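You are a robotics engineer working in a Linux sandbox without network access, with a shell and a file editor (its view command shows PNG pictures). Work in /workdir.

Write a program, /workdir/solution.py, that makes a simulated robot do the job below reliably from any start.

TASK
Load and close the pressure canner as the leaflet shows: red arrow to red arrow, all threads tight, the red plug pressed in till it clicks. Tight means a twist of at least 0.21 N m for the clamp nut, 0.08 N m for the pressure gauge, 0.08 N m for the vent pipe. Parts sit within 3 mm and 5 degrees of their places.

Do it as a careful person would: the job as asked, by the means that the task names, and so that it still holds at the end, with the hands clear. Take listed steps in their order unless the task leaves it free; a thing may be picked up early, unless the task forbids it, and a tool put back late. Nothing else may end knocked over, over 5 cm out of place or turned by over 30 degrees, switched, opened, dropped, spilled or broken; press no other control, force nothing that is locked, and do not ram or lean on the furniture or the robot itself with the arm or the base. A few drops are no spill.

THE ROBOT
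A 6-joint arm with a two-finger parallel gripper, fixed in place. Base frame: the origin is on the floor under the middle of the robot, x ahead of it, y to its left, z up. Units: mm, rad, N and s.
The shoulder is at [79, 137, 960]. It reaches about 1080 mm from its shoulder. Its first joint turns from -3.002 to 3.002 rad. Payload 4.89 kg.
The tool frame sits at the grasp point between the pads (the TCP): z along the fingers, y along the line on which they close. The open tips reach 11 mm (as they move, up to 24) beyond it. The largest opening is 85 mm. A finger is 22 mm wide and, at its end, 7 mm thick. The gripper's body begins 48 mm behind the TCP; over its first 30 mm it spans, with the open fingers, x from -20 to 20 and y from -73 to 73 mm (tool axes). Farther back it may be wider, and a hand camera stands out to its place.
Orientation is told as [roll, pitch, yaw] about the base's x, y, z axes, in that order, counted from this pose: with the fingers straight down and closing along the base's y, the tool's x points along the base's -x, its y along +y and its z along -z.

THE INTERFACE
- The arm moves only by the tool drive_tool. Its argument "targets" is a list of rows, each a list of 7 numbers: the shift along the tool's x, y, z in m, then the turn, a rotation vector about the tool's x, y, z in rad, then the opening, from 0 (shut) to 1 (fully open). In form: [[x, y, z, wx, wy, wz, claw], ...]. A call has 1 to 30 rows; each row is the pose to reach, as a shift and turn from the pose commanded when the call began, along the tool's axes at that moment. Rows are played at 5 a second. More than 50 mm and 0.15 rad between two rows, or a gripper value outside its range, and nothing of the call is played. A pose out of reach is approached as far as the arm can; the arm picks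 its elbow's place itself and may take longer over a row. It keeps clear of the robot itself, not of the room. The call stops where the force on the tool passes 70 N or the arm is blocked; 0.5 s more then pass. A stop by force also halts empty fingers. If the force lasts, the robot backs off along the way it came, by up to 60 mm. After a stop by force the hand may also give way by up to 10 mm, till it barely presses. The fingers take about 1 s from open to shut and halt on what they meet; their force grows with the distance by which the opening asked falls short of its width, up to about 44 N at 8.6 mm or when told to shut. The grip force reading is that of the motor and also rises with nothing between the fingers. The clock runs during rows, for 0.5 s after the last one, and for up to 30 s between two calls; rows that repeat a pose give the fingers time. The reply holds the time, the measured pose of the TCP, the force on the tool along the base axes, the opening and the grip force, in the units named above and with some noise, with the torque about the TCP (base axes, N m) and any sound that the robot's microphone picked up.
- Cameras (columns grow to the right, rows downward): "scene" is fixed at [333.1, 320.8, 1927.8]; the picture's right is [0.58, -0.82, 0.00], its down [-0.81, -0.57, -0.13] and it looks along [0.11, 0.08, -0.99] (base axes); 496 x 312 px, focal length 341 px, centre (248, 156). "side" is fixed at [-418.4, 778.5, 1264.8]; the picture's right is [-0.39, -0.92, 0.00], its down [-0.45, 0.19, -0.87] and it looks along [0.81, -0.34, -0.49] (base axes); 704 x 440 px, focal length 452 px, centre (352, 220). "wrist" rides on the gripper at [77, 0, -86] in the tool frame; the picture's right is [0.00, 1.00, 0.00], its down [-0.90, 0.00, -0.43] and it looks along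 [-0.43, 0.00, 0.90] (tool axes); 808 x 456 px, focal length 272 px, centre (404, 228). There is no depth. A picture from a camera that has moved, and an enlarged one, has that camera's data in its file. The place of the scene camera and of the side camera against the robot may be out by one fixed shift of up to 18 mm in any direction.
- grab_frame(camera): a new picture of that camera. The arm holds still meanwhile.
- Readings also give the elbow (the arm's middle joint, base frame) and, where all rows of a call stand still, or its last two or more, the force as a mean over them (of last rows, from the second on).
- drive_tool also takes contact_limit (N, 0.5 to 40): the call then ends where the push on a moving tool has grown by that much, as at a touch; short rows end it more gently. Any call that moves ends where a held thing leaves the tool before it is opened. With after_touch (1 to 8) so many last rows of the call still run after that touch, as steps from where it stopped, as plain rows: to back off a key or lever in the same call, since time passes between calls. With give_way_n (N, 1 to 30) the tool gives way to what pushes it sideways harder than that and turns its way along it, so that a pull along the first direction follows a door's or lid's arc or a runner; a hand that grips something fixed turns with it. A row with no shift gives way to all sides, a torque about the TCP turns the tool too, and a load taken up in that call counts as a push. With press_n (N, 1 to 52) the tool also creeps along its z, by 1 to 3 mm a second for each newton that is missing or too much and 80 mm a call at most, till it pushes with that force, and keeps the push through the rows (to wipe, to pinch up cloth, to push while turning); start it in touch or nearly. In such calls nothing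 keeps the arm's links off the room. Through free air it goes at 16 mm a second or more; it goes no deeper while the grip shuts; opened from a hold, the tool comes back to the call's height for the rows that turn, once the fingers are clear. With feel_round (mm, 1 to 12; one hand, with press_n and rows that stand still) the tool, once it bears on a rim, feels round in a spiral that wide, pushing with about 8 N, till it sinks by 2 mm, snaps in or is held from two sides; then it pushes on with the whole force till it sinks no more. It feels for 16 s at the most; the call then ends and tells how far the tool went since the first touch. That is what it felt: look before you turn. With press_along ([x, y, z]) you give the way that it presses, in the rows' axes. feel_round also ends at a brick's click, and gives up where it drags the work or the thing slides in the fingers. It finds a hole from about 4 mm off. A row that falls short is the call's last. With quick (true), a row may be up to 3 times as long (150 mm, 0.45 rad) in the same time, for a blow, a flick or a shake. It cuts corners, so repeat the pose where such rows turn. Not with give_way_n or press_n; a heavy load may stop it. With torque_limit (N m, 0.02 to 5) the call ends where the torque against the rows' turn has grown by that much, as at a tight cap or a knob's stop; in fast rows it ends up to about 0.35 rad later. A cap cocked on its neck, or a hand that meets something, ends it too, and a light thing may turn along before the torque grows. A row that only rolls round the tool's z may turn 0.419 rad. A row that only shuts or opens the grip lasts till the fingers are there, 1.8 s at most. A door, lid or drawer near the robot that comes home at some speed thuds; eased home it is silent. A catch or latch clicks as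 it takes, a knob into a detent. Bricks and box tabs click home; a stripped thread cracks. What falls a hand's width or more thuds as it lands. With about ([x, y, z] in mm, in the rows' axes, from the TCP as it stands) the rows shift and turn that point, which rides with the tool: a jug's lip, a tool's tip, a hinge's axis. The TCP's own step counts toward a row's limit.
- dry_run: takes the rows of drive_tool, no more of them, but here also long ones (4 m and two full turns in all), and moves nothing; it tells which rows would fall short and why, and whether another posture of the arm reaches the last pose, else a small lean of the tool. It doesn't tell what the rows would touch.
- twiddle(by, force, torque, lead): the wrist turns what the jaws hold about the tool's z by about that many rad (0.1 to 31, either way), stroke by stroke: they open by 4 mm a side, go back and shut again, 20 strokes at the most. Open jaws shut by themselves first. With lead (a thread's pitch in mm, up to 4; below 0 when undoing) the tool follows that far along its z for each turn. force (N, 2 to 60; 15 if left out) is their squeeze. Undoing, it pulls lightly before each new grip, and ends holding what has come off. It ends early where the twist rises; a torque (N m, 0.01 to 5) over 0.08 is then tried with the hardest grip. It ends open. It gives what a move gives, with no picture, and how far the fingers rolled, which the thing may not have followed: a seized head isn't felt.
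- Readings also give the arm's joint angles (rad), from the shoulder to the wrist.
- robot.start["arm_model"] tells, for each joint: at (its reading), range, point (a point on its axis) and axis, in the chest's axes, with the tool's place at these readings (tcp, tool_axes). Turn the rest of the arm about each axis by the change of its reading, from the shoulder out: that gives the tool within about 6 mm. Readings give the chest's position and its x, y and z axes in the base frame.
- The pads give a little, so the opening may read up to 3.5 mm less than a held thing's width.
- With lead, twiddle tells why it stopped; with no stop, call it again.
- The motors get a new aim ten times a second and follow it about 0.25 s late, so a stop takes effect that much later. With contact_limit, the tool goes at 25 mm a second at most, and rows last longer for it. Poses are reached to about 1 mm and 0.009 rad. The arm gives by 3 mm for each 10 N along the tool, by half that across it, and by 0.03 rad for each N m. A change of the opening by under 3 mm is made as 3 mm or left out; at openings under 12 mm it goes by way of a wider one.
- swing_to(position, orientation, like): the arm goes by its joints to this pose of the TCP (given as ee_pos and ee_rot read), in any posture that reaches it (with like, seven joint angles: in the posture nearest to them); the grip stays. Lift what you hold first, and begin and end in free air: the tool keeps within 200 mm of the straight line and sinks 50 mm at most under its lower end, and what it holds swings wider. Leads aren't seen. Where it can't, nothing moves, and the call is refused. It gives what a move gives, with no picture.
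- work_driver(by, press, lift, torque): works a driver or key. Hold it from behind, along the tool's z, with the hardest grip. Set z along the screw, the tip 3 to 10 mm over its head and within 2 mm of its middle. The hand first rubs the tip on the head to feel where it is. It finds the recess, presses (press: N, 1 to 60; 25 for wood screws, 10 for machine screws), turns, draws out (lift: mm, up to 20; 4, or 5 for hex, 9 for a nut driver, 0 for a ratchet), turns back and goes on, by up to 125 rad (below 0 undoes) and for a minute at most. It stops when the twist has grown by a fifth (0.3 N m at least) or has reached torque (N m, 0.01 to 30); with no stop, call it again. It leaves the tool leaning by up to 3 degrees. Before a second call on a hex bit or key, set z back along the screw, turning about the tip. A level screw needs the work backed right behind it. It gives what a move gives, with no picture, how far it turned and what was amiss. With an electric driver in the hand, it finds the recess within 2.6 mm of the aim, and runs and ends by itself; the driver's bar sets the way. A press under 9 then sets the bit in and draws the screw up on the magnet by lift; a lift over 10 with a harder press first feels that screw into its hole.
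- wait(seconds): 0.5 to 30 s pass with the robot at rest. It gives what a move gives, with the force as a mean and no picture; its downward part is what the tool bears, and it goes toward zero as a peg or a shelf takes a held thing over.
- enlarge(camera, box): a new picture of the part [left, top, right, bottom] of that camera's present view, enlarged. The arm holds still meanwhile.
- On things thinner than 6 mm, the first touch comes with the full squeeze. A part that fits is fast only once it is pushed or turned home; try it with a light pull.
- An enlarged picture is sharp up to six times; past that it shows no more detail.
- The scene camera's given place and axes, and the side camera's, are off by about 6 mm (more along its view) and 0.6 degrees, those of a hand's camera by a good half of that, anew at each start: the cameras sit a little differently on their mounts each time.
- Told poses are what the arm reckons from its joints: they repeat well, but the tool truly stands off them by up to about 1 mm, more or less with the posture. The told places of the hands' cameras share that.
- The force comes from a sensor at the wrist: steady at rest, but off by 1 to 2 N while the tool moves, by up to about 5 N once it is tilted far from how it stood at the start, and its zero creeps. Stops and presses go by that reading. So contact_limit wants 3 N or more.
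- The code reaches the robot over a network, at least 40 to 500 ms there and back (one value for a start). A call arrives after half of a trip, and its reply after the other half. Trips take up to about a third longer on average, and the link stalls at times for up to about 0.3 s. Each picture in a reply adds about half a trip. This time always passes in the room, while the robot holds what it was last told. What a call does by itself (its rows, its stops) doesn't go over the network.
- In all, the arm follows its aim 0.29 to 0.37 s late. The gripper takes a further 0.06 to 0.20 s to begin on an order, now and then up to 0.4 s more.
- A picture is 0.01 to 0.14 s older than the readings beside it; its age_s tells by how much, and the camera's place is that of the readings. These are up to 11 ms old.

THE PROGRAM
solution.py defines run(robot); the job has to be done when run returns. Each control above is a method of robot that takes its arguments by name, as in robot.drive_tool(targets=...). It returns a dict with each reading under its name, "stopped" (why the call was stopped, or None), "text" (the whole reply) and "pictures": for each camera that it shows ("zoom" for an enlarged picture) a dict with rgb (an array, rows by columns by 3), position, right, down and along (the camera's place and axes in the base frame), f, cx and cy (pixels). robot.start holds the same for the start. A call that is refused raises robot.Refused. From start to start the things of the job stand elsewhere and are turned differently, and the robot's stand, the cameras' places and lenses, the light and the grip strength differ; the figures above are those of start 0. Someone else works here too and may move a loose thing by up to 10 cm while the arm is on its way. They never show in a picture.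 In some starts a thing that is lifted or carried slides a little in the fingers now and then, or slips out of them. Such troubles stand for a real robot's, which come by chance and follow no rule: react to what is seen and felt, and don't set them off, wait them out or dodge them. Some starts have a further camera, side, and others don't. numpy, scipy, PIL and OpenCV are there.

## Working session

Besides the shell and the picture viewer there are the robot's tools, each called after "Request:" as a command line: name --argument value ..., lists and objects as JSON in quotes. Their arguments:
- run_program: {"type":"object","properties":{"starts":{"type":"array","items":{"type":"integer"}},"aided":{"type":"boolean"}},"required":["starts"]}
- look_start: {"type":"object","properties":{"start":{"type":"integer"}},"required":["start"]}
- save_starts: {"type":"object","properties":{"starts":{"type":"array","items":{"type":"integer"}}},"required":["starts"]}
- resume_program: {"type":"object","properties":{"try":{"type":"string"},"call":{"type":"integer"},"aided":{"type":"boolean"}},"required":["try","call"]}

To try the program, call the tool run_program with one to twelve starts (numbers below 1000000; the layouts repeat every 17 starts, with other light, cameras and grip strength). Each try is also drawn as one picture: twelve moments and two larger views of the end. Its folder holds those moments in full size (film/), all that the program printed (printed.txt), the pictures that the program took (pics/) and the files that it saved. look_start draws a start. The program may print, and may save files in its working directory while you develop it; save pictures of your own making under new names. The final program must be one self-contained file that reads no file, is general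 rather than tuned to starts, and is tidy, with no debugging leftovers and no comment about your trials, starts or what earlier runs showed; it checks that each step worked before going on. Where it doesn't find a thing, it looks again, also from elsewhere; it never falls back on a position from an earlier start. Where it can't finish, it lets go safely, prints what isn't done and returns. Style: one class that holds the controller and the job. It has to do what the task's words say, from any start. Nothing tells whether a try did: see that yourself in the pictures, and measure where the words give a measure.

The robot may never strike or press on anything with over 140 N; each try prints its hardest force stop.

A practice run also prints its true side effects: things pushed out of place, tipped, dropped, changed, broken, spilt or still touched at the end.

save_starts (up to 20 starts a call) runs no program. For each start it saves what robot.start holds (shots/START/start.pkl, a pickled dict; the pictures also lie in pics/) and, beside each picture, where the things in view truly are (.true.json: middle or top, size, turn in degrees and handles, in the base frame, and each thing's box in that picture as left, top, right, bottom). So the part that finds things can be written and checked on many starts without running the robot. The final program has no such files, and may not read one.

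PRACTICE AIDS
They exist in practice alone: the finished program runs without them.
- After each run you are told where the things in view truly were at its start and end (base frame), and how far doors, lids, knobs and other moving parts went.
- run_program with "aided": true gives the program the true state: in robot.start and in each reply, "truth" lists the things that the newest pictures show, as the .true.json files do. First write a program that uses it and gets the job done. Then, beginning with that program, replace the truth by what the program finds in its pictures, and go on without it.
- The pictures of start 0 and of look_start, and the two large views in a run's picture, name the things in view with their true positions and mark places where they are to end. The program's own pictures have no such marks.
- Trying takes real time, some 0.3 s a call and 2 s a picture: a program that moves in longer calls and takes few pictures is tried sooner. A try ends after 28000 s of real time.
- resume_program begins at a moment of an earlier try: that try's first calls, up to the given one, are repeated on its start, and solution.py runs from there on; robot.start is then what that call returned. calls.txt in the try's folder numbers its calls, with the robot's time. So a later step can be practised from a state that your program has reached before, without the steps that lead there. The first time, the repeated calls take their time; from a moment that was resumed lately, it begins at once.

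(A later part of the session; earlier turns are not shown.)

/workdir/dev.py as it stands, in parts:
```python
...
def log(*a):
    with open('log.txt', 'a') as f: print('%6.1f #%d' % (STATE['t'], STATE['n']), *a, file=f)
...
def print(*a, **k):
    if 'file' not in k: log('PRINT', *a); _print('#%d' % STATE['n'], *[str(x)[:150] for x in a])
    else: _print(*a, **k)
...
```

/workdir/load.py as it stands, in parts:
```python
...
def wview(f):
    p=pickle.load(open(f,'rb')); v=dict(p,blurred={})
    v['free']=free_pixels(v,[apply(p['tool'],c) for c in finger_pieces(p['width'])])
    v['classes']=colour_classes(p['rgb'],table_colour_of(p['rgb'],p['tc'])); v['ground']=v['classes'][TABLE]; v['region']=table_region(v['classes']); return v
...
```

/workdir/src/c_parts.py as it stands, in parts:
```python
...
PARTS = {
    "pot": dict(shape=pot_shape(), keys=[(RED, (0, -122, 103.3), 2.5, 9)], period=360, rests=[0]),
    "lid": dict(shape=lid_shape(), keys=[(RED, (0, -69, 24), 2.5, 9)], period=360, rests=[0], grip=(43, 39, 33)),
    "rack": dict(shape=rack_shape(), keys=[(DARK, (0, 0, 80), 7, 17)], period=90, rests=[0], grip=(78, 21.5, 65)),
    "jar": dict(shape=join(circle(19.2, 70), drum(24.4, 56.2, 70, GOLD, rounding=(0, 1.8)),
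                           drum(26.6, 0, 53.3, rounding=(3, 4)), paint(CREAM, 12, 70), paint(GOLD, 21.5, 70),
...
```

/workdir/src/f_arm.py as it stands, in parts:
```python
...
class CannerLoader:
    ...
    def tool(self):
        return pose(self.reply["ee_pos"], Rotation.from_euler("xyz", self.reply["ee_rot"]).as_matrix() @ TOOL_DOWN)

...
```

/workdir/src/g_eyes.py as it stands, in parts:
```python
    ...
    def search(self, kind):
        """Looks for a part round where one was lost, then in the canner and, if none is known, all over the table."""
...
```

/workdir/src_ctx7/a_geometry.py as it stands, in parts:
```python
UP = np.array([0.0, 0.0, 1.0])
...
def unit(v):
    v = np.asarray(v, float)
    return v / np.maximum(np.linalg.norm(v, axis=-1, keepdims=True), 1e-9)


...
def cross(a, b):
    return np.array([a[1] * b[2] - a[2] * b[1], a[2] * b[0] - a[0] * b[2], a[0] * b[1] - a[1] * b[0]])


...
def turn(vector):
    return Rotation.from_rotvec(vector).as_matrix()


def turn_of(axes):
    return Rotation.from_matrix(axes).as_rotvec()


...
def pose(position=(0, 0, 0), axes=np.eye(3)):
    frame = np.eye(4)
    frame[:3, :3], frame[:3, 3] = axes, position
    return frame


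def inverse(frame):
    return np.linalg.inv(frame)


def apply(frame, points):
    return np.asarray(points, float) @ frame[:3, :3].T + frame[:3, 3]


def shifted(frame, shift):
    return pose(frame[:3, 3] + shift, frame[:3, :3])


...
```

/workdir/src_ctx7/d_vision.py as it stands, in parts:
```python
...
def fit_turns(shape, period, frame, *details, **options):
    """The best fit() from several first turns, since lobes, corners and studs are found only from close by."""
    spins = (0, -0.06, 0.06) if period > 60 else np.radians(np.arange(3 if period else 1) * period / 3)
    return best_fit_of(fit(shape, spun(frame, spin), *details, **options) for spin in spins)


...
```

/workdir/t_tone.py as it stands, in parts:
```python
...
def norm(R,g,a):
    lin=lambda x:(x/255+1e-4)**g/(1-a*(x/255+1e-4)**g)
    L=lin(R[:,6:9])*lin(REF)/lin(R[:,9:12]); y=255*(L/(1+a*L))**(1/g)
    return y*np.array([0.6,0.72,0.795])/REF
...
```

```bash
cd /workdir && for s in 309 310 333; do echo "== $s"; sed -n '/install rack/,/install lid/p' runs/022_start$s/log.txt | grep -v "register\|plan\|pregrasp\|picked\|refit None" | sed -e 's/stopped in row \([0-9]*\): the \([a-z]*\)[^[]*/STOP\1 \2 /; s/ Mz.*q6 [-0-9.]*//; s/tilt 0.0 //' | awk '!/contact_limit/ || /STOP/' | cut -c1-150; done
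```

```text
== 309
  72.9 #33 ==== install rack 0
 132.7 #47 hold sup 0.86 d [0.4 0.3 6.2] tilt 0.4 dyaw -0.2 moved [0.3 0.3 0.4] 
 132.7 #47 refit pot True sup 0.72 d [0. 0. 0.] dyaw -0.0 
 138.0 #50 hold sup 0.88 d [0.4 0.4 5.9] tilt 0.1 dyaw -0.1 moved [0.3 0.3 0.2] 
 149.4 #52    drive 23 {'contact_limit': 6} p [474.1, 475.6, 831.9] F [-0.1, -0.6, -2.2] STOP23 force 
 149.4 #52    height over seat 0.4 off [-0.07  0.46]
 155.2 #56 inspect sup 0.91 d [-0.2  0.3 -0.1] dyaw 0.0 
 155.2 #56 ==== install jar 0
 173.6 #64 PRINT Trying again: the jar has been moved.
 177.9 #66 ==== install jar 0
 227.1 #86 refit rack True sup 0.85 d [0.  0.  0.4] dyaw -0.0 
 231.5 #89 hold sup 0.78 d [-0.7 -0.1 -0.5] tilt 0.5 dyaw -0.1 moved [-0.8 -0.4 -0.3] 
 243.0 #91    drive 23 {'contact_limit': 6} p [468.1, 526.3, 821.7] F [-0.1, -0.4, -0.3] STOP23 force 
 243.0 #91    height over seat -0.3 off [-0.74 -0.01]
 248.5 #95 inspect sup 0.82 d [-0.6 -0.5 -0.1] tilt 0.2 dyaw 0.0 
 248.5 #95 ==== install jar 1
 282.7 #110 refit rack True sup 0.70 d [-0.2 -0.1 -0.3] dyaw -0.0 
 287.3 #113 hold sup 0.44 d [3.2 0.6 2.3] tilt 4.6 dyaw -0.3 moved [-2.5 -0.3 -3.8] 
 298.5 #115    drive 23 {'contact_limit': 6} p [425.6, 471.5, 823.0] F [0.1, 0.3, -1.1] STOP23 force 
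 298.5 #115    height over seat -1.3 off [-0.36  0.28]
 303.7 #119 inspect sup 0.78 d [-2.3 -0.1  0.1] tilt 0.3 dyaw -0.0 
 303.7 #119 ==== install jar 2
 341.2 #134 refit rack True sup 0.57 d [-1.2  0.4 -1.2] dyaw -0.2 
 345.9 #137 hold sup 0.88 d [ 0.6 -0.2  0. ] tilt 0.1 dyaw 0.0 moved [0.5 0.1 0.3] 
 356.7 #139    drive 23 {'contact_limit': 6} p [476.6, 423.7, 821.4] F [-0.3, 0.2, -1.2] STOP22 force 
 356.7 #139    height over seat 1.7 off [-0.32  0.08]
 361.9 #143 inspect sup 0.85 d [-0.2 -0.3  0.3] tilt 0.2 dyaw 0.0 
 361.9 #143 ==== install jar 3
 401.1 #159 refit rack True sup 0.65 d [ 0.1  0.2 -1.4] dyaw -0.0 
 405.6 #162 hold sup 0.89 d [-0.6  0.2  0.7] tilt 0.2 dyaw -0.0 moved [ 0.2 -0.   0.1] 
 416.8 #164    drive 23 {'contact_limit': 6} p [524.9, 481.0, 821.0] F [0.1, 0.3, -1.2] STOP22 force 
 416.8 #164    height over seat 1.6 off [ 0.48 -0.33]
 422.1 #168 inspect sup 0.80 d [ 2.1 -0.6  0.4] tilt 1.0 dyaw 0.0 
 422.1 #168 ==== install lid 0
== 310
  63.5 #33 ==== install rack 0
 118.8 #47 hold sup 0.90 d [ 0.2 -0.4  5.7] tilt 0.1 dyaw -0.1 moved [ 0.2 -0.4 -0.3] 
 118.8 #47 refit pot True sup 0.80 d [ 0. -0.  0.] dyaw -0.0 
 123.1 #50 hold sup 0.91 d [-0.1 -0.3  0. ] tilt 0.1 dyaw -0.0 moved [-0.1 -0.3  0. ] 
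 133.7 #52    drive 23 {'contact_limit': 6} p [451.5, 625.6, 833.4] F [0.2, 0.1, -2.5] STOP23 force 
 133.7 #52    height over seat -0.2 off [-0.35 -0.42]
 138.3 #56 inspect sup 0.94 d [-0.6  0.2 -0.1] tilt 0.1 dyaw 0.3 
 138.3 #56 ==== install jar 0
 167.2 #70 refit rack True sup 0.88 d [-0.  -0.1  0.1] dyaw -0.0 
 170.7 #73 hold sup 0.88 d [-0.5 -0.4  0.1] tilt 0.3 dyaw -0.0 moved [-0.4 -0.1 -0.3] 
 181.2 #75    drive 23 {'contact_limit': 6} p [445.2, 677.5, 820.3] F [0.6, 0.7, -2.7] STOP23 force 
 181.2 #75    height over seat -0.4 off [-0.04  0.48]
 185.2 #79 inspect sup 0.85 d [-0.3  0.2  0. ] tilt 0.3 dyaw -0.0 
 185.2 #79 ==== install jar 1
 214.4 #94 refit rack True sup 0.82 d [ 0.  -0.2 -0.1] dyaw 0.0 
 217.8 #97 hold sup 0.77 d [ 1.6  0.1 -0.7] tilt 2.0 dyaw 0.1 moved [ 1.7  0.1 -0.7] 
 227.9 #99    drive 23 {'contact_limit': 6} p [400.7, 619.5, 823.0] F [-0.1, 0.1, -2.4] STOP23 force 
 227.9 #99    height over seat 1.9 off [ 0.74 -0.13]
 245.3 #100    drive 3 {'press_n': 9, 'feel_round': 3} p [398.7, 620.7, 822.7] F [1.0, -1.9, 5.6]  ['the tool went since the first touch: [-2.0, 0.7, 
 245.3 #100    height over seat 1.6 off [-1.07  1.51]
 251.8 #105 inspect sup 0.90 d [-0.  -0.1  0.1] tilt 0.1 dyaw 0.0 
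 251.8 #105 ==== install jar 2
 282.6 #120 refit rack True sup 0.82 d [ 0.5 -2.6  0.7] dyaw -2.2 
 286.3 #123 hold sup 0.92 d [-0.3 -0.3 -0.5] tilt 0.3 dyaw 0.0 moved [-0.3 -0.3 -0.5] 
 296.8 #125    drive 23 {'contact_limit': 6} p [457.4, 570.5, 820.5] F [-0.1, 0.3, -1.9] STOP23 force 
 296.8 #125    height over seat -0.9 off [ 0.2  -0.87]
 301.1 #129 inspect sup 0.93 d [ 0.  -0.6 -0.1] tilt 0.2 dyaw 0.0 
 301.1 #129 ==== install jar 3
 333.2 #144 refit rack True sup 0.79 d [ 0.2 -0.4 -1.2] dyaw 0.2 
 336.9 #147 hold sup 0.87 d [-0.1 -0.3  0.3] tilt 0.2 dyaw 0.0 moved [ 0.1 -0.2  0.1] 
 347.2 #149    drive 23 {'contact_limit': 6} p [503.2, 627.7, 820.6] F [0.6, 0.3, -1.8] STOP23 force 
 347.2 #149    height over seat 0.4 off [ 0.18 -0.17]
 351.3 #153 inspect sup 0.80 d [-0.  -0.   0.1] tilt 0.2 dyaw -0.0 
 351.3 #153 ==== install lid 0
== 333
  79.5 #37 ==== install rack 0
 134.2 #51 hold sup 0.89 d [-0.2  0.1  5.8] dyaw -0.1 moved [-0.1  0.1 -0.1] 
 134.2 #51 refit pot True sup 0.74 d [-0.  0. -0.] dyaw -0.0 
 138.8 #54 hold sup 0.90 d [-0.1 -0.1  0. ] tilt 0.1 dyaw -0.0 moved [-0.1 -0.1 -0. ] 
 149.6 #56    drive 23 {'contact_limit': 6} p [561.9, 576.0, 833.5] F [0.1, -0.1, -2.2] STOP23 force 
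 149.6 #56    height over seat 0.0 off [ 0.05 -0.21]
 154.4 #60 inspect sup 0.91 d [ 0.1 -0.1  0. ] tilt 0.1 dyaw 0.0 
 154.4 #60 ==== install jar 0
 185.2 #75 refit rack True sup 0.86 d [-0.  -0.1  0.5] dyaw -0.1 
 189.0 #78 hold sup 0.88 d [-0.1 -0.2 -0. ] tilt 0.1 dyaw 0.0 moved [-0.1 -0.  -0.1] 
 199.5 #80    height over seat -0.9 off [-0.54 -0.29]
 206.2 #85 inspect sup 0.86 d [-1.  -0.7 -0.2] tilt 0.3 dyaw -0.0 
 206.2 #85 ==== install jar 1
 243.7 #102 refit rack True sup 0.82 d [-0.  -0.2 -0.2] dyaw -0.1 
 247.5 #105 hold sup 0.76 d [-0.4  0.5 -1. ] tilt 1.9 dyaw 0.7 moved [ 1.8  0.8 -2.3] 
 258.5 #107    drive 23 {'contact_limit': 6} p [511.0, 573.0, 822.8] F [0.4, -0.1, -2.1] STOP23 force 
 258.5 #107    height over seat -1.1 off [ 0.02 -0.8 ]
 262.9 #111 inspect sup 0.80 d [-2.4 -0.2 -0. ] tilt 0.2 dyaw 0.0 
 262.9 #111 ==== install jar 2
 299.0 #127 refit rack True sup 0.78 d [-1.1 -1.1 -2.7] dyaw -0.1 
 302.8 #130 hold sup 0.77 d [ 0.3 -1.7 -0.6] tilt 0.4 dyaw 0.0 moved [-0.1  0.2 -0.1] 
 312.9 #132    drive 23 {'contact_limit': 6} p [562.3, 531.9, 824.2] F [1.6, -1.0, 0.1] STOP22 force 
 312.9 #132    height over seat 2.5 off [0.04 0.33]
 330.4 #133    drive 3 {'press_n': 9, 'feel_round': 3} p [561.5, 529.8, 824.2] F [5.4, 0.6, 4.5]  ['the tool went since the first touch: [-0.9, -2.2, 
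 330.4 #133    height over seat 2.6 off [-0.35 -1.85]
 330.4 #133    height over seat 2.6 off [-0.35 -1.85]
 334.1 #135 PRINT Trying again: the jar does not go into its place.
 335.8 #136 ==== install jar 2
 339.3 #139 refit rack True sup 0.36 d [ 1.3 -0.9  0.1] dyaw -0.9 
 343.1 #142 hold sup 0.84 d [-0.2 -1.1 -0.6] tilt 0.2 dyaw -0.0 moved [-0.2  0.2 -0.3] 
 353.4 #144    drive 23 {'contact_limit': 6} p [564.8, 531.0, 824.1] F [1.4, -1.5, -0.2] STOP22 force 
 353.4 #144    height over seat 2.1 off [-0.42  0.17]
 370.9 #145    drive 3 {'press_n': 9, 'feel_round': 3} p [566.4, 529.2, 824.1] F [1.5, 3.4, 6.5]  ['the tool went since the first touch: [1.4, -1.7, 0
 370.9 #145    height over seat 2.1 off [ 1.19 -1.32]
 370.9 #145    height over seat 2.1 off [ 1.19 -1.32]
 374.6 #147 PRINT Trying again: the jar does not go into its place.
 376.2 #148 ==== install jar 2
 379.8 #151 refit rack True sup 0.46 d [ 0.8 -0.6  1.3] dyaw -0.4 
 383.6 #154 hold sup 0.76 d [ 0.3 -0.7 -0.6] tilt 0.3 dyaw -0.0 moved [-0.1  0.4 -0.2] 
 394.3 #156    drive 23 {'contact_limit': 6} p [563.0, 530.7, 824.2] F [1.7, -1.3, 0.1] STOP23 force 
 394.3 #156    height over seat 0.7 off [-0.   -0.22]
 398.8 #160 inspect sup 0.73 d [-0.1 -1.1  0.3] tilt 0.5 dyaw -0.0 
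 398.8 #160 ==== install jar 3
 429.2 #174 refit rack True sup 0.55 d [ 0.8  0.7 -0.4] dyaw -1.0 
 433.1 #177 hold sup 0.88 d [0.1 0.1 0.3] tilt 0.1 dyaw 0.0 moved [0.1 0.1 0.3] 
 443.7 #179    drive 23 {'contact_limit': 6} p [615.5, 575.3, 822.0] F [0.5, -0.8, -1.9] STOP23 force 
 443.7 #179    height over seat 1.5 off [0.49 0.43]
 448.1 #183 inspect sup 0.89 d [ 1.4 -0.3  0.5] tilt 0.5 dyaw 0.0 
 448.1 #183 ==== install lid 0
```

```bash
cd /workdir && cat > t_a.py <<'E'
from load import *
ims=[]
for s,n in ((309,113),(310,97),(333,105)):
    o=cv2.imread(f'runs/022_start{s}/o{n:03d}_hold.jpg'); v=wview(f'runs/022_start{s}/w{n:03d}.pkl')
    ims.append(np.vstack([cv2.resize(x[150:400,270:540],None,fx=2,fy=2,interpolation=cv2.INTER_CUBIC) for x in (v['rgb'][:,:,::-1],o)]))
cv2.imwrite('v/m.png',np.hstack(ims))
E
OMP_NUM_THREADS=1 timeout 200 python t_a.py; for r in runs/021* runs/022*; do echo -n "$r "; sed -n '/install jar 0/,/install lid/p' $r/log.txt | grep " hold sup" | sed -e 's/.*sup \([0-9.]*\) d.*tilt \([0-9.]*\) dyaw.*moved \(.*\)/\1 t\2 \3/' | tr '\n' '|'; echo; done
```

```text
runs/021_start301 0.88 t0.2 [0.4 0.1 0.3] |0.84 t0.1 [ 0.9  0.5 -0. ] |0.87 t0.0 [ 0.4  0.9 -0.3] |0.88 t0.2 [ 0.   0.1 -0.3] |
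runs/021_start304 0.83 t0.2 [0.  0.2 0.2] |0.95 t0.3 [0.2 0.1 0.2] |0.94 t0.2 [ 0.2  0.  -0.2] |0.91 t0.3 [ 0.  -0.1  0.1] |
runs/021_start305 0.89 t0.4 [-0.3 -0.2  0.2] |0.92 t0.1 [0.  0.1 0.5] |0.95 t0.1 [0.1 0.1 0.7] |0.92 t0.2 [ 0.  -0.2 -0.3] |
runs/021_start307 0.88 t0.1 [-0.4  0.1  0.9] |0.91 t0.2 [ 0.2  0.2 -0.1] |0.89 t0.1 [0.1 1.  0.6] |0.90 t0.4 [-0.   0.4  0.2] |
runs/021_start316 0.85 t0.2 [-0.2  0.  -0.3] |0.79 t1.8 [-2.6  0.  -3.2] |0.80 t0.3 [-0.3  0.1 -1.7] |0.85 t0.2 [ 0.1 -0.1 -0.3] |
runs/021_start319 0.88 t0.3 [0.  0.1 0.2] |0.87 t0.2 [0.4 0.1 0.5] |0.92 t0.3 [-0.7  0.1  0.4] |0.92 t0.1 [0.  0.3 0.4] |
runs/022_start308 0.93 t0.1 [-0.6  0.1 -0. ] |0.91 t0.5 [ 0.1  0.5 -0.3] |0.96 t0.2 [-0.4  0.4  0.9] |0.86 t0.3 [ 0.1  0.6 -0.3] |
runs/022_start309 0.78 t0.5 [-0.8 -0.4 -0.3] |0.44 t4.6 [-2.5 -0.3 -3.8] |0.88 t0.1 [0.5 0.1 0.3] |0.89 t0.2 [ 0.2 -0.   0.1] |
runs/022_start310 0.88 t0.3 [-0.4 -0.1 -0.3] |0.77 t2.0 [ 1.7  0.1 -0.7] |0.92 t0.3 [-0.3 -0.3 -0.5] |0.87 t0.2 [ 0.1 -0.2  0.1] |
runs/022_start313 0.86 t0.0 [-0.3  0.1  0.6] |0.77 t1.4 [ 0.4 -1.1 -2.3] |0.90 t0.2 [-0.3 -0.2  0.7] |0.89 t0.3 [ 0.2 -0.3 -0.1] |
runs/022_start324 0.91 t0.2 [-0.   0.3  1.1] |0.90 t0.2 [0.  0.1 0.3] |0.93 t0.1 [0.  0.1 0.2] |0.89 t0.1 [-0.   0.3 -0.1] |
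runs/022_start333 0.88 t0.1 [-0.1 -0.  -0.1] |0.76 t1.9 [ 1.8  0.8 -2.3] |0.77 t0.4 [-0.1  0.2 -0.1] |0.84 t0.2 [-0.2  0.2 -0.3] |0.76 t0.3 [-0.1  0.4 -0.2] |0.88 t0.1 [0.1 0.1 0.3] |
```

View /workdir/v/m.png

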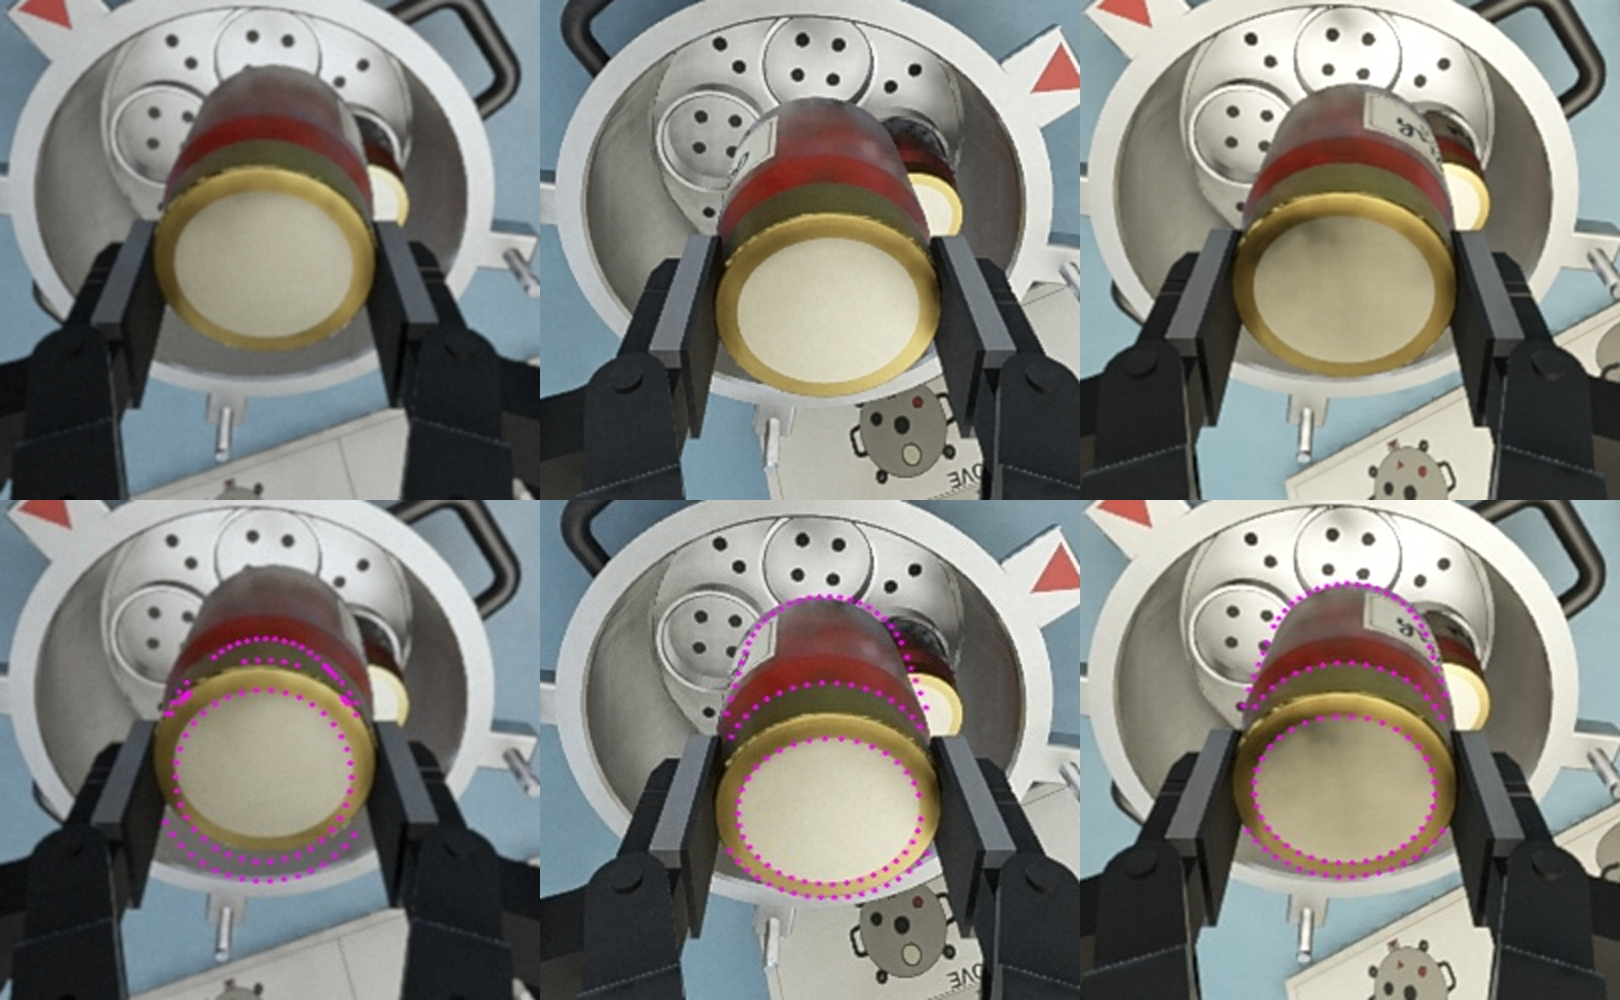

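```bash
cd /workdir && cat > t_slide.py <<'E'
from load import *
import re,sys
def cases(runs,thr=0.8):
    for r in runs:
        kind=None
        for l in open(r+'/log.txt'):
            m=re.search(r'==== install (\w+)',l)
            if m: kind=m.group(1)
            m=re.search(r'#(\d+) hold sup ([\d.]+).*moved \[(.*?)\](.*)',l)
            if m:
                mv=np.array(m.group(3).split(),float)
                if float(m.group(2))<thr or np.linalg.norm(mv)>1.8: yield r,int(m.group(1)),kind,float(m.group(2)),mv,m.group(4)
if __name__=='__main__':
  for r,n,kind,s,mv,err in cases(sorted(glob.glob('runs/02[12]_*')+glob.glob('runs/016_*'))):
    v=wview(f'{r}/w{n:03d}.pkl'); tool,hold=v['tool'],v['hold']; part=PARTS[kind]
    across=unit(tool[:3,1]*(1,1,0)); axes=np.column_stack([np.cross(across, UP), across, UP]); pivot=apply(hold, part["grip"][0] * UP)
    res=[]
    for x in (-8,-4,0,4,8):
      for z in (0,-4,-8):
        for sw in (-.12,0,.12):
            st=shifted(tool @ pose(pivot, turn([0, sw, 0])) @ pose(-pivot) @ hold, axes@(x,0,z))
            f,sup,_=fit_turns(part['shape'],part['period']*(part['period']<=60),st,[v],[4,.3,4,.01,.1,.06],(5,3.5,2.5,1.5,1,.7),axes=axes)
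            h=inverse(tool)@f; res.append((sup,apply(h,part['grip'][0]*UP)-pivot,np.degrees(turn_of(h[:3,:3]@hold[:3,:3].T))))
    b=max(res,key=lambda r:r[0]); print(r[5:],n,kind,'was %.2f'%s,mv,'| best %.2f'%b[0],'shift(tool)',b[1].round(1),'rot',b[2].round(1),err[:24],flush=True)
E
OMP_NUM_THREADS=1 timeout 550 python t_slide.py
```

```text
016_start105 618 pipe was 0.97 [ 0.1  0.1 -2.2] | best 0.97 shift(tool) [-0.9  0.2 -0.6] rot [-0.1 -0.4  0.4]  ERR [-1.3  0.4 -3. ] ti
016_start114 169 lid was 0.74 [-0.4  0.3 -0. ] | best 0.74 shift(tool) [-0.2  0.5  0.1] rot [ 0.  -0.1  0. ]  ERR [-0.1 -0.1 -1.9] ti
016_start114 172 lid was 0.74 [ 0.1 -0.  -0.3] | best 0.74 shift(tool) [-0.1 -0.1  0.3] rot [0.1 0.  0. ]  ERR [-0.2  0.5 -2. ] ti
016_start116 92 jar was 0.85 [ 0.1 -1.4 -1.8] | best 0.84 shift(tool) [2.6 0.5 1.5] rot [ 0.8 -1.   0.5]  ERR [-1.1 -0.  -1.6] ti
016_start116 188 lid was 0.79 [ 0.4  0.1 -0.1] | best 0.79 shift(tool) [-0.5  0.1  0.1] rot [-0.  -0.  -0.1]  ERR [-1.6 -0.  -2.7] ti
016_start116 723 gauge was 0.77 [ 0.7  0.4 -0.3] | best 0.77 shift(tool) [-0.2 -0.2  0.8] rot [  0.8  -2.1 -40.1]  ERR [-0.9 -0.7 -1. ] ti
016_start216 650 pipe was 0.95 [-0.3  0.2 -2.8] | best 0.97 shift(tool) [ 4.3  0.4 -0.9] rot [0.2 1.4 0.5]  ERR [ 0.4  0.9 -0.7] ti
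016_start219 734 pipe was 0.53 [ 0.2  0.  -0.1] | best 0.61 shift(tool) [-1.3  0.3  0.1] rot [  0.9 -14.    4.6]  ERR [-0.2 -1.  -1.2] ti
016_start219 889 pipe was 0.58 [0.2 0.  0.3] | best 0.63 shift(tool) [-0.1  0.3 -2.1] rot [  0.9 -16.4   5.3]  ERR [-0.9 -1.8 -1.2] ti
016_start219 948 pipe was 0.56 [0.1 0.  0.2] | best 0.56 shift(tool) [-0.2  0.  -0. ] rot [0.1 0.2 0.4]  ERR [-0.5 -1.  -1.8] ti
016_start219 1006 pipe was 0.75 [0.2 0.6 0.2] | best 0.97 shift(tool) [ 1.5  0.5 -2.2] rot [ 0.4 -0.4  0.7]  ERR [-0.6 -0.5 -1.3] ti
016_start8 65 rack was 0.90 [ 1.5 -1.3  0.3] | best 0.90 shift(tool) [1.2 0.3 0.1] rot [ 1.5 -1.8  1.9]  ERR [-0.3  0.2 -0.6] ti
016_start8 616 pipe was 0.92 [ 0.4  0.1 -3. ] | best 0.93 shift(tool) [-2.9  0.3  1.4] rot [ 0.3 -2.4 -0.3]  ERR [-0.8  0.3 -1.3] ti
016_start8 670 gauge was 0.79 [0.3 0.5 0.3] | best 0.86 shift(tool) [-0.7  0.   1. ] rot [ 0.  -5.1  0. ]  ERR [-0.4  0.2  0.2] ti
016_start8 733 plug was 0.93 [-0.  -0.  -3.5] | best 0.99 shift(tool) [-1.2  0.1  5.7] rot [-0.  -4.6 -0. ]  ERR [ 0.1  0.3 -0.8] ti
021_start301 213 lid was 0.79 [ 0.4  0.  -0.2] | best 0.80 shift(tool) [-0.  -0.4  0.2] rot [ 0.   0.  -0.1]  
021_start301 216 lid was 0.78 [-0.2  0.   0.1] | best 0.78 shift(tool) [-0.   0.1 -0.1] rot [-0. -0. -0.]  
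021_start301 667 pipe was 0.91 [ 0.3  0.3 -2. ] | best 0.96 shift(tool) [-0.2  0.2  3.9] rot [-0.4 -0.5 -0.4]  
021_start304 256 nut was 0.99 [-0.1  0.1  4. ] | best 0.99 shift(tool) [-0.9  0.2 -3.1] rot [ 0.  -0.4 -0.3]  
021_start304 380 nut was 0.96 [-0.1  0.1  3.4] | best 0.94 shift(tool) [-1.   0.1 -2.4] rot [  0.1   0.9 -31.1]  
021_start304 676 pipe was 0.90 [ 2.4 -0.2 -0.7] | best 0.92 shift(tool) [-2.2  0.2 -1. ] rot [ 0.1 -0.3  0. ]  
021_start305 198 nut was 0.94 [ 0.1 -0.1  2.8] | best 0.94 shift(tool) [-0.3 -0.1 -2.5] rot [-0.  -0.5  0.1]  
021_start305 327 nut was 0.94 [-0.1  0.1  3.3] | best 0.94 shift(tool) [-0.   0.1 -3.3] rot [0.1 0.1 0.4]  
021_start307 622 pipe was 0.97 [-0.4  0.4 -1.9] | best 1.00 shift(tool) [2.  0.5 0.6] rot [1.8 0.6 1.5]  
021_start307 787 weight was 0.67 [ 1.  -0.5  0.7] | best 0.68 shift(tool) [-1.6  0.2  1.1] rot [-0.   7.9  4.3]  
021_start316 119 jar was 0.79 [-2.6  0.  -3.2] | best 0.82 shift(tool) [4.9 0.1 2.7] rot [-0.3 -2.  -0.4]  
021_start319 402 nut was 0.41 [1.5 1.2 3.1] | best 0.95 shift(tool) [-0.8  0.3 -5.6] rot [ 0.  -1.1 -0. ]  
021_start319 609 pipe was 0.94 [-0.2  0.2 -3. ] | best 0.94 shift(tool) [-1.1  0.2 -0.8] rot [ 0.9 -0.3 -0.8]  
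022_start309 89 jar was 0.78 [-0.8 -0.4 -0.3] | best 0.79 shift(tool) [-0.4  0.4  0.6] rot [-0.2  0.4  0.1]  
022_start309 113 jar was 0.44 [-2.5 -0.3 -3.8] | best 0.74 shift(tool) [6.  0.2 1.9] rot [-0.3 -1.5 -0.2]  
022_start309 183 lid was 0.75 [-0.1  0.3 -0.8] | best 0.78 shift(tool) [0.2 0.3 0.6] rot [-0.   0.1 -0.2]  
022_start309 186 lid was 0.75 [-0.3 -0.1  0.5] | best 0.75 shift(tool) [ 0.4 -0.1 -0.7] rot [-0.   0.2  0.1]  
022_start309 371 nut was 0.94 [-0.4  0.2  2.3] | best 0.96 shift(tool) [-2.6  0.4  0.8] rot [ 0.1 -1.6  0.5]  
022_start309 741 plug was 1.00 [-0.   0.1 -2.8] | best 1.00 shift(tool) [-0.1  0.1  3.2] rot [ 0.  -7.2  0.1]  
022_start310 97 jar was 0.77 [ 1.7  0.1 -0.7] | best 0.85 shift(tool) [ 0.1 -0.5  1.4] rot [ 0.2 -2.6  0.3]  
022_start310 801 weight was 0.83 [-0.1 -0.  -2.2] | best 0.84 shift(tool) [0.1 0.  6.1] rot [-0.   6.8  0. ]  
022_start313 97 jar was 0.77 [ 0.4 -1.1 -2.3] | best 0.80 shift(tool) [-0.5  0.3  2.8] rot [ 0.9 -0.1 -0.4]  
022_start313 167 lid was 0.24 [-0.6  0.4 -0.3] | best 0.40 shift(tool) [ 3.5 -0.2  0.2] rot [-0.5 -1.8  1.8]  
022_start313 192 nut was 0.93 [-0.   0.3  4.6] | best 0.96 shift(tool) [-0.7  0.2 -4.3] rot [ 0.  -1.3 -0.2]  
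022_start333 105 jar was 0.76 [ 1.8  0.8 -2.3] | best 0.84 shift(tool) [ 2.1 -0.2  1.1] rot [-0.8 -2.5 -1.2]  
022_start333 130 jar was 0.77 [-0.1  0.2 -0.1] | best 0.77 shift(tool) [-0.9 -0.1  1. ] rot [-0.1 -0.4  0. ]  
022_start333 154 jar was 0.76 [-0.1  0.4 -0.2] | best 0.76 shift(tool) [-0.6  0.1  1. ] rot [-0.   0.3  0.1]  
022_start333 821 weight was 0.92 [-0.1  0.1 -1.8] | best 0.92 shift(tool) [ 1.1  0.1 -0.3] rot [ 0.  -0.6 -0. ]  
```

```bash
cd /workdir && for p in "021_start304 256" "021_start304 380" "021_start305 198" "021_start319 402" "022_start313 192" "022_start313 167" "022_start309 741"; do set -- $p; echo "== $p"; grep -B9 -A7 "#$2 hold" runs/$1/log.txt | grep "pregrasp\|picked\|hold\|height\|feel\|PRINT" | cut -c1-130; done; cat > t_a.py <<'E'
from load import *
ims=[]
for r,n in (('021_start304',256),('021_start319',402),('022_start313',192),('022_start313',167)):
    o=cv2.imread(f'runs/{r}/o{n:03d}_hold.jpg'); v=wview(f'runs/{r}/w{n:03d}.pkl')
    c=(slice(190,340),slice(324,484)) if n!=167 else (slice(0,450),slice(164,644))
    ims.append(np.vstack([cv2.resize(x[c],(400,375),interpolation=cv2.INTER_CUBIC) for x in (v['rgb'][:,:,::-1],o)]))
cv2.imwrite('v/m.png',np.hstack(ims))
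E
OMP_NUM_THREADS=1 timeout 200 python t_a.py
```

```text
== 021_start304 256
 519.8 #245 pregrasp sup 0.98 d [0.1 0.1 0. ] tilt 0.0 dyaw -0.2 col 0.98 
 526.2 #248 picked w 30.0
 540.3 #256 hold sup 0.99 d [0.5 0.8 3.1] tilt 0.3 dyaw 0.3 moved [-0.1  0.1  4. ] 
 545.6 #258    height over seat 7.7 off [-0.06 -0.02]
== 021_start304 380
 804.7 #369 pregrasp sup 0.99 d [ 0.4 -0.5  0. ] tilt 0.0 dyaw -11.8 col 0.98 
 811.0 #372 picked w 30.0
 826.4 #380 hold sup 0.96 d [-0.1  0.1  3.4] tilt 1.0 dyaw -0.7 moved [-0.1  0.1  3.4] 
 830.8 #382    height over seat 14.8 off [-0.34  0.31]
 848.8 #383    drive 3 {'press_n': 9, 'feel_round': 3} p [525.3, 410.9, 880.6] F [4.1, 6.1, 9.4] Mz 0.01 w 30.0 q6 0.068  ['the to
 848.8 #383    height over seat 8.4 off [-5.35 -2.55]
== 021_start305 198
 414.1 #187 pregrasp sup 0.99 d [ 0.2  0.1 -0. ] tilt 0.0 dyaw 12.0 col 0.98 
 420.8 #190 picked w 30.0
 435.8 #198 hold sup 0.94 d [ 0.1 -0.1  2.8] tilt 0.1 dyaw -0.1 moved [ 0.1 -0.1  2.8] 
 441.5 #200    height over seat 6.6 off [ 0.11 -0.15]
== 021_start319 402
 926.7 #391 pregrasp sup 0.99 d [-0.3  0.2  0. ] tilt 0.0 dyaw 11.8 col 0.98 
 933.7 #394 picked w 30.0
 949.4 #402 hold sup 0.41 d [-0.1 -0.   0.3] tilt 2.7 dyaw 0.6 moved [1.5 1.2 3.1] 
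 955.4 #404    height over seat 10.8 off [1.18 1.01]
 958.1 #405    drive 3 {'press_n': 9, 'feel_round': 3} p [432.8, 582.8, 877.2] F [-0.1, 0.5, 0.6] Mz 0.01 w 30.0 q6 0.072 stopped 
 958.1 #405    height over seat 3.9 off [1.86 0.74]
== 022_start313 192
 413.3 #181 pregrasp sup 1.00 d [ 0.   0.1 -0.1] tilt 0.0 dyaw 11.8 col 0.99 
 420.5 #184 picked w 30.0
 435.6 #192 hold sup 0.93 d [0.4 0.6 4.2] tilt 1.3 dyaw 0.2 moved [-0.   0.3  4.6] 
 442.2 #194    height over seat 5.7 off [ 0.13 -0.11]
== 022_start313 167
 368.8 #158 pregrasp sup 0.84 d [ 0.1 -0.1  0.1] tilt 0.0 dyaw -0.0 col 0.73 
 376.1 #161 picked w 40.0
 380.6 #164 hold sup 0.82 d [0.3 0.1 0.6] tilt 0.2 dyaw -0.1 moved [0.3 0.1 0.6] 
 385.4 #167 hold sup 0.24 d [ 1.5  1.3 -2.4] tilt 1.3 dyaw 0.2 moved [-0.6  0.4 -0.3] 
 393.9 #169    height over seat -1.0 off [0.35 0.52]
 413.3 #181 pregrasp sup 1.00 d [ 0.   0.1 -0.1] tilt 0.0 dyaw 11.8 col 0.99 
== 022_start309 741
1722.7 #730 pregrasp sup 1.00 d [ 0.2 -0.1 -0.1] tilt 0.0 dyaw -0.0 col 0.98 
1730.7 #733 picked w 19.6
1748.4 #741 hold sup 1.00 d [0.7 0.8 1.2] tilt 0.3 dyaw 0.0 moved [-0.   0.1 -2.8] 
1754.9 #743    height over seat 1.1 off [ 0.08 -0.06]
```

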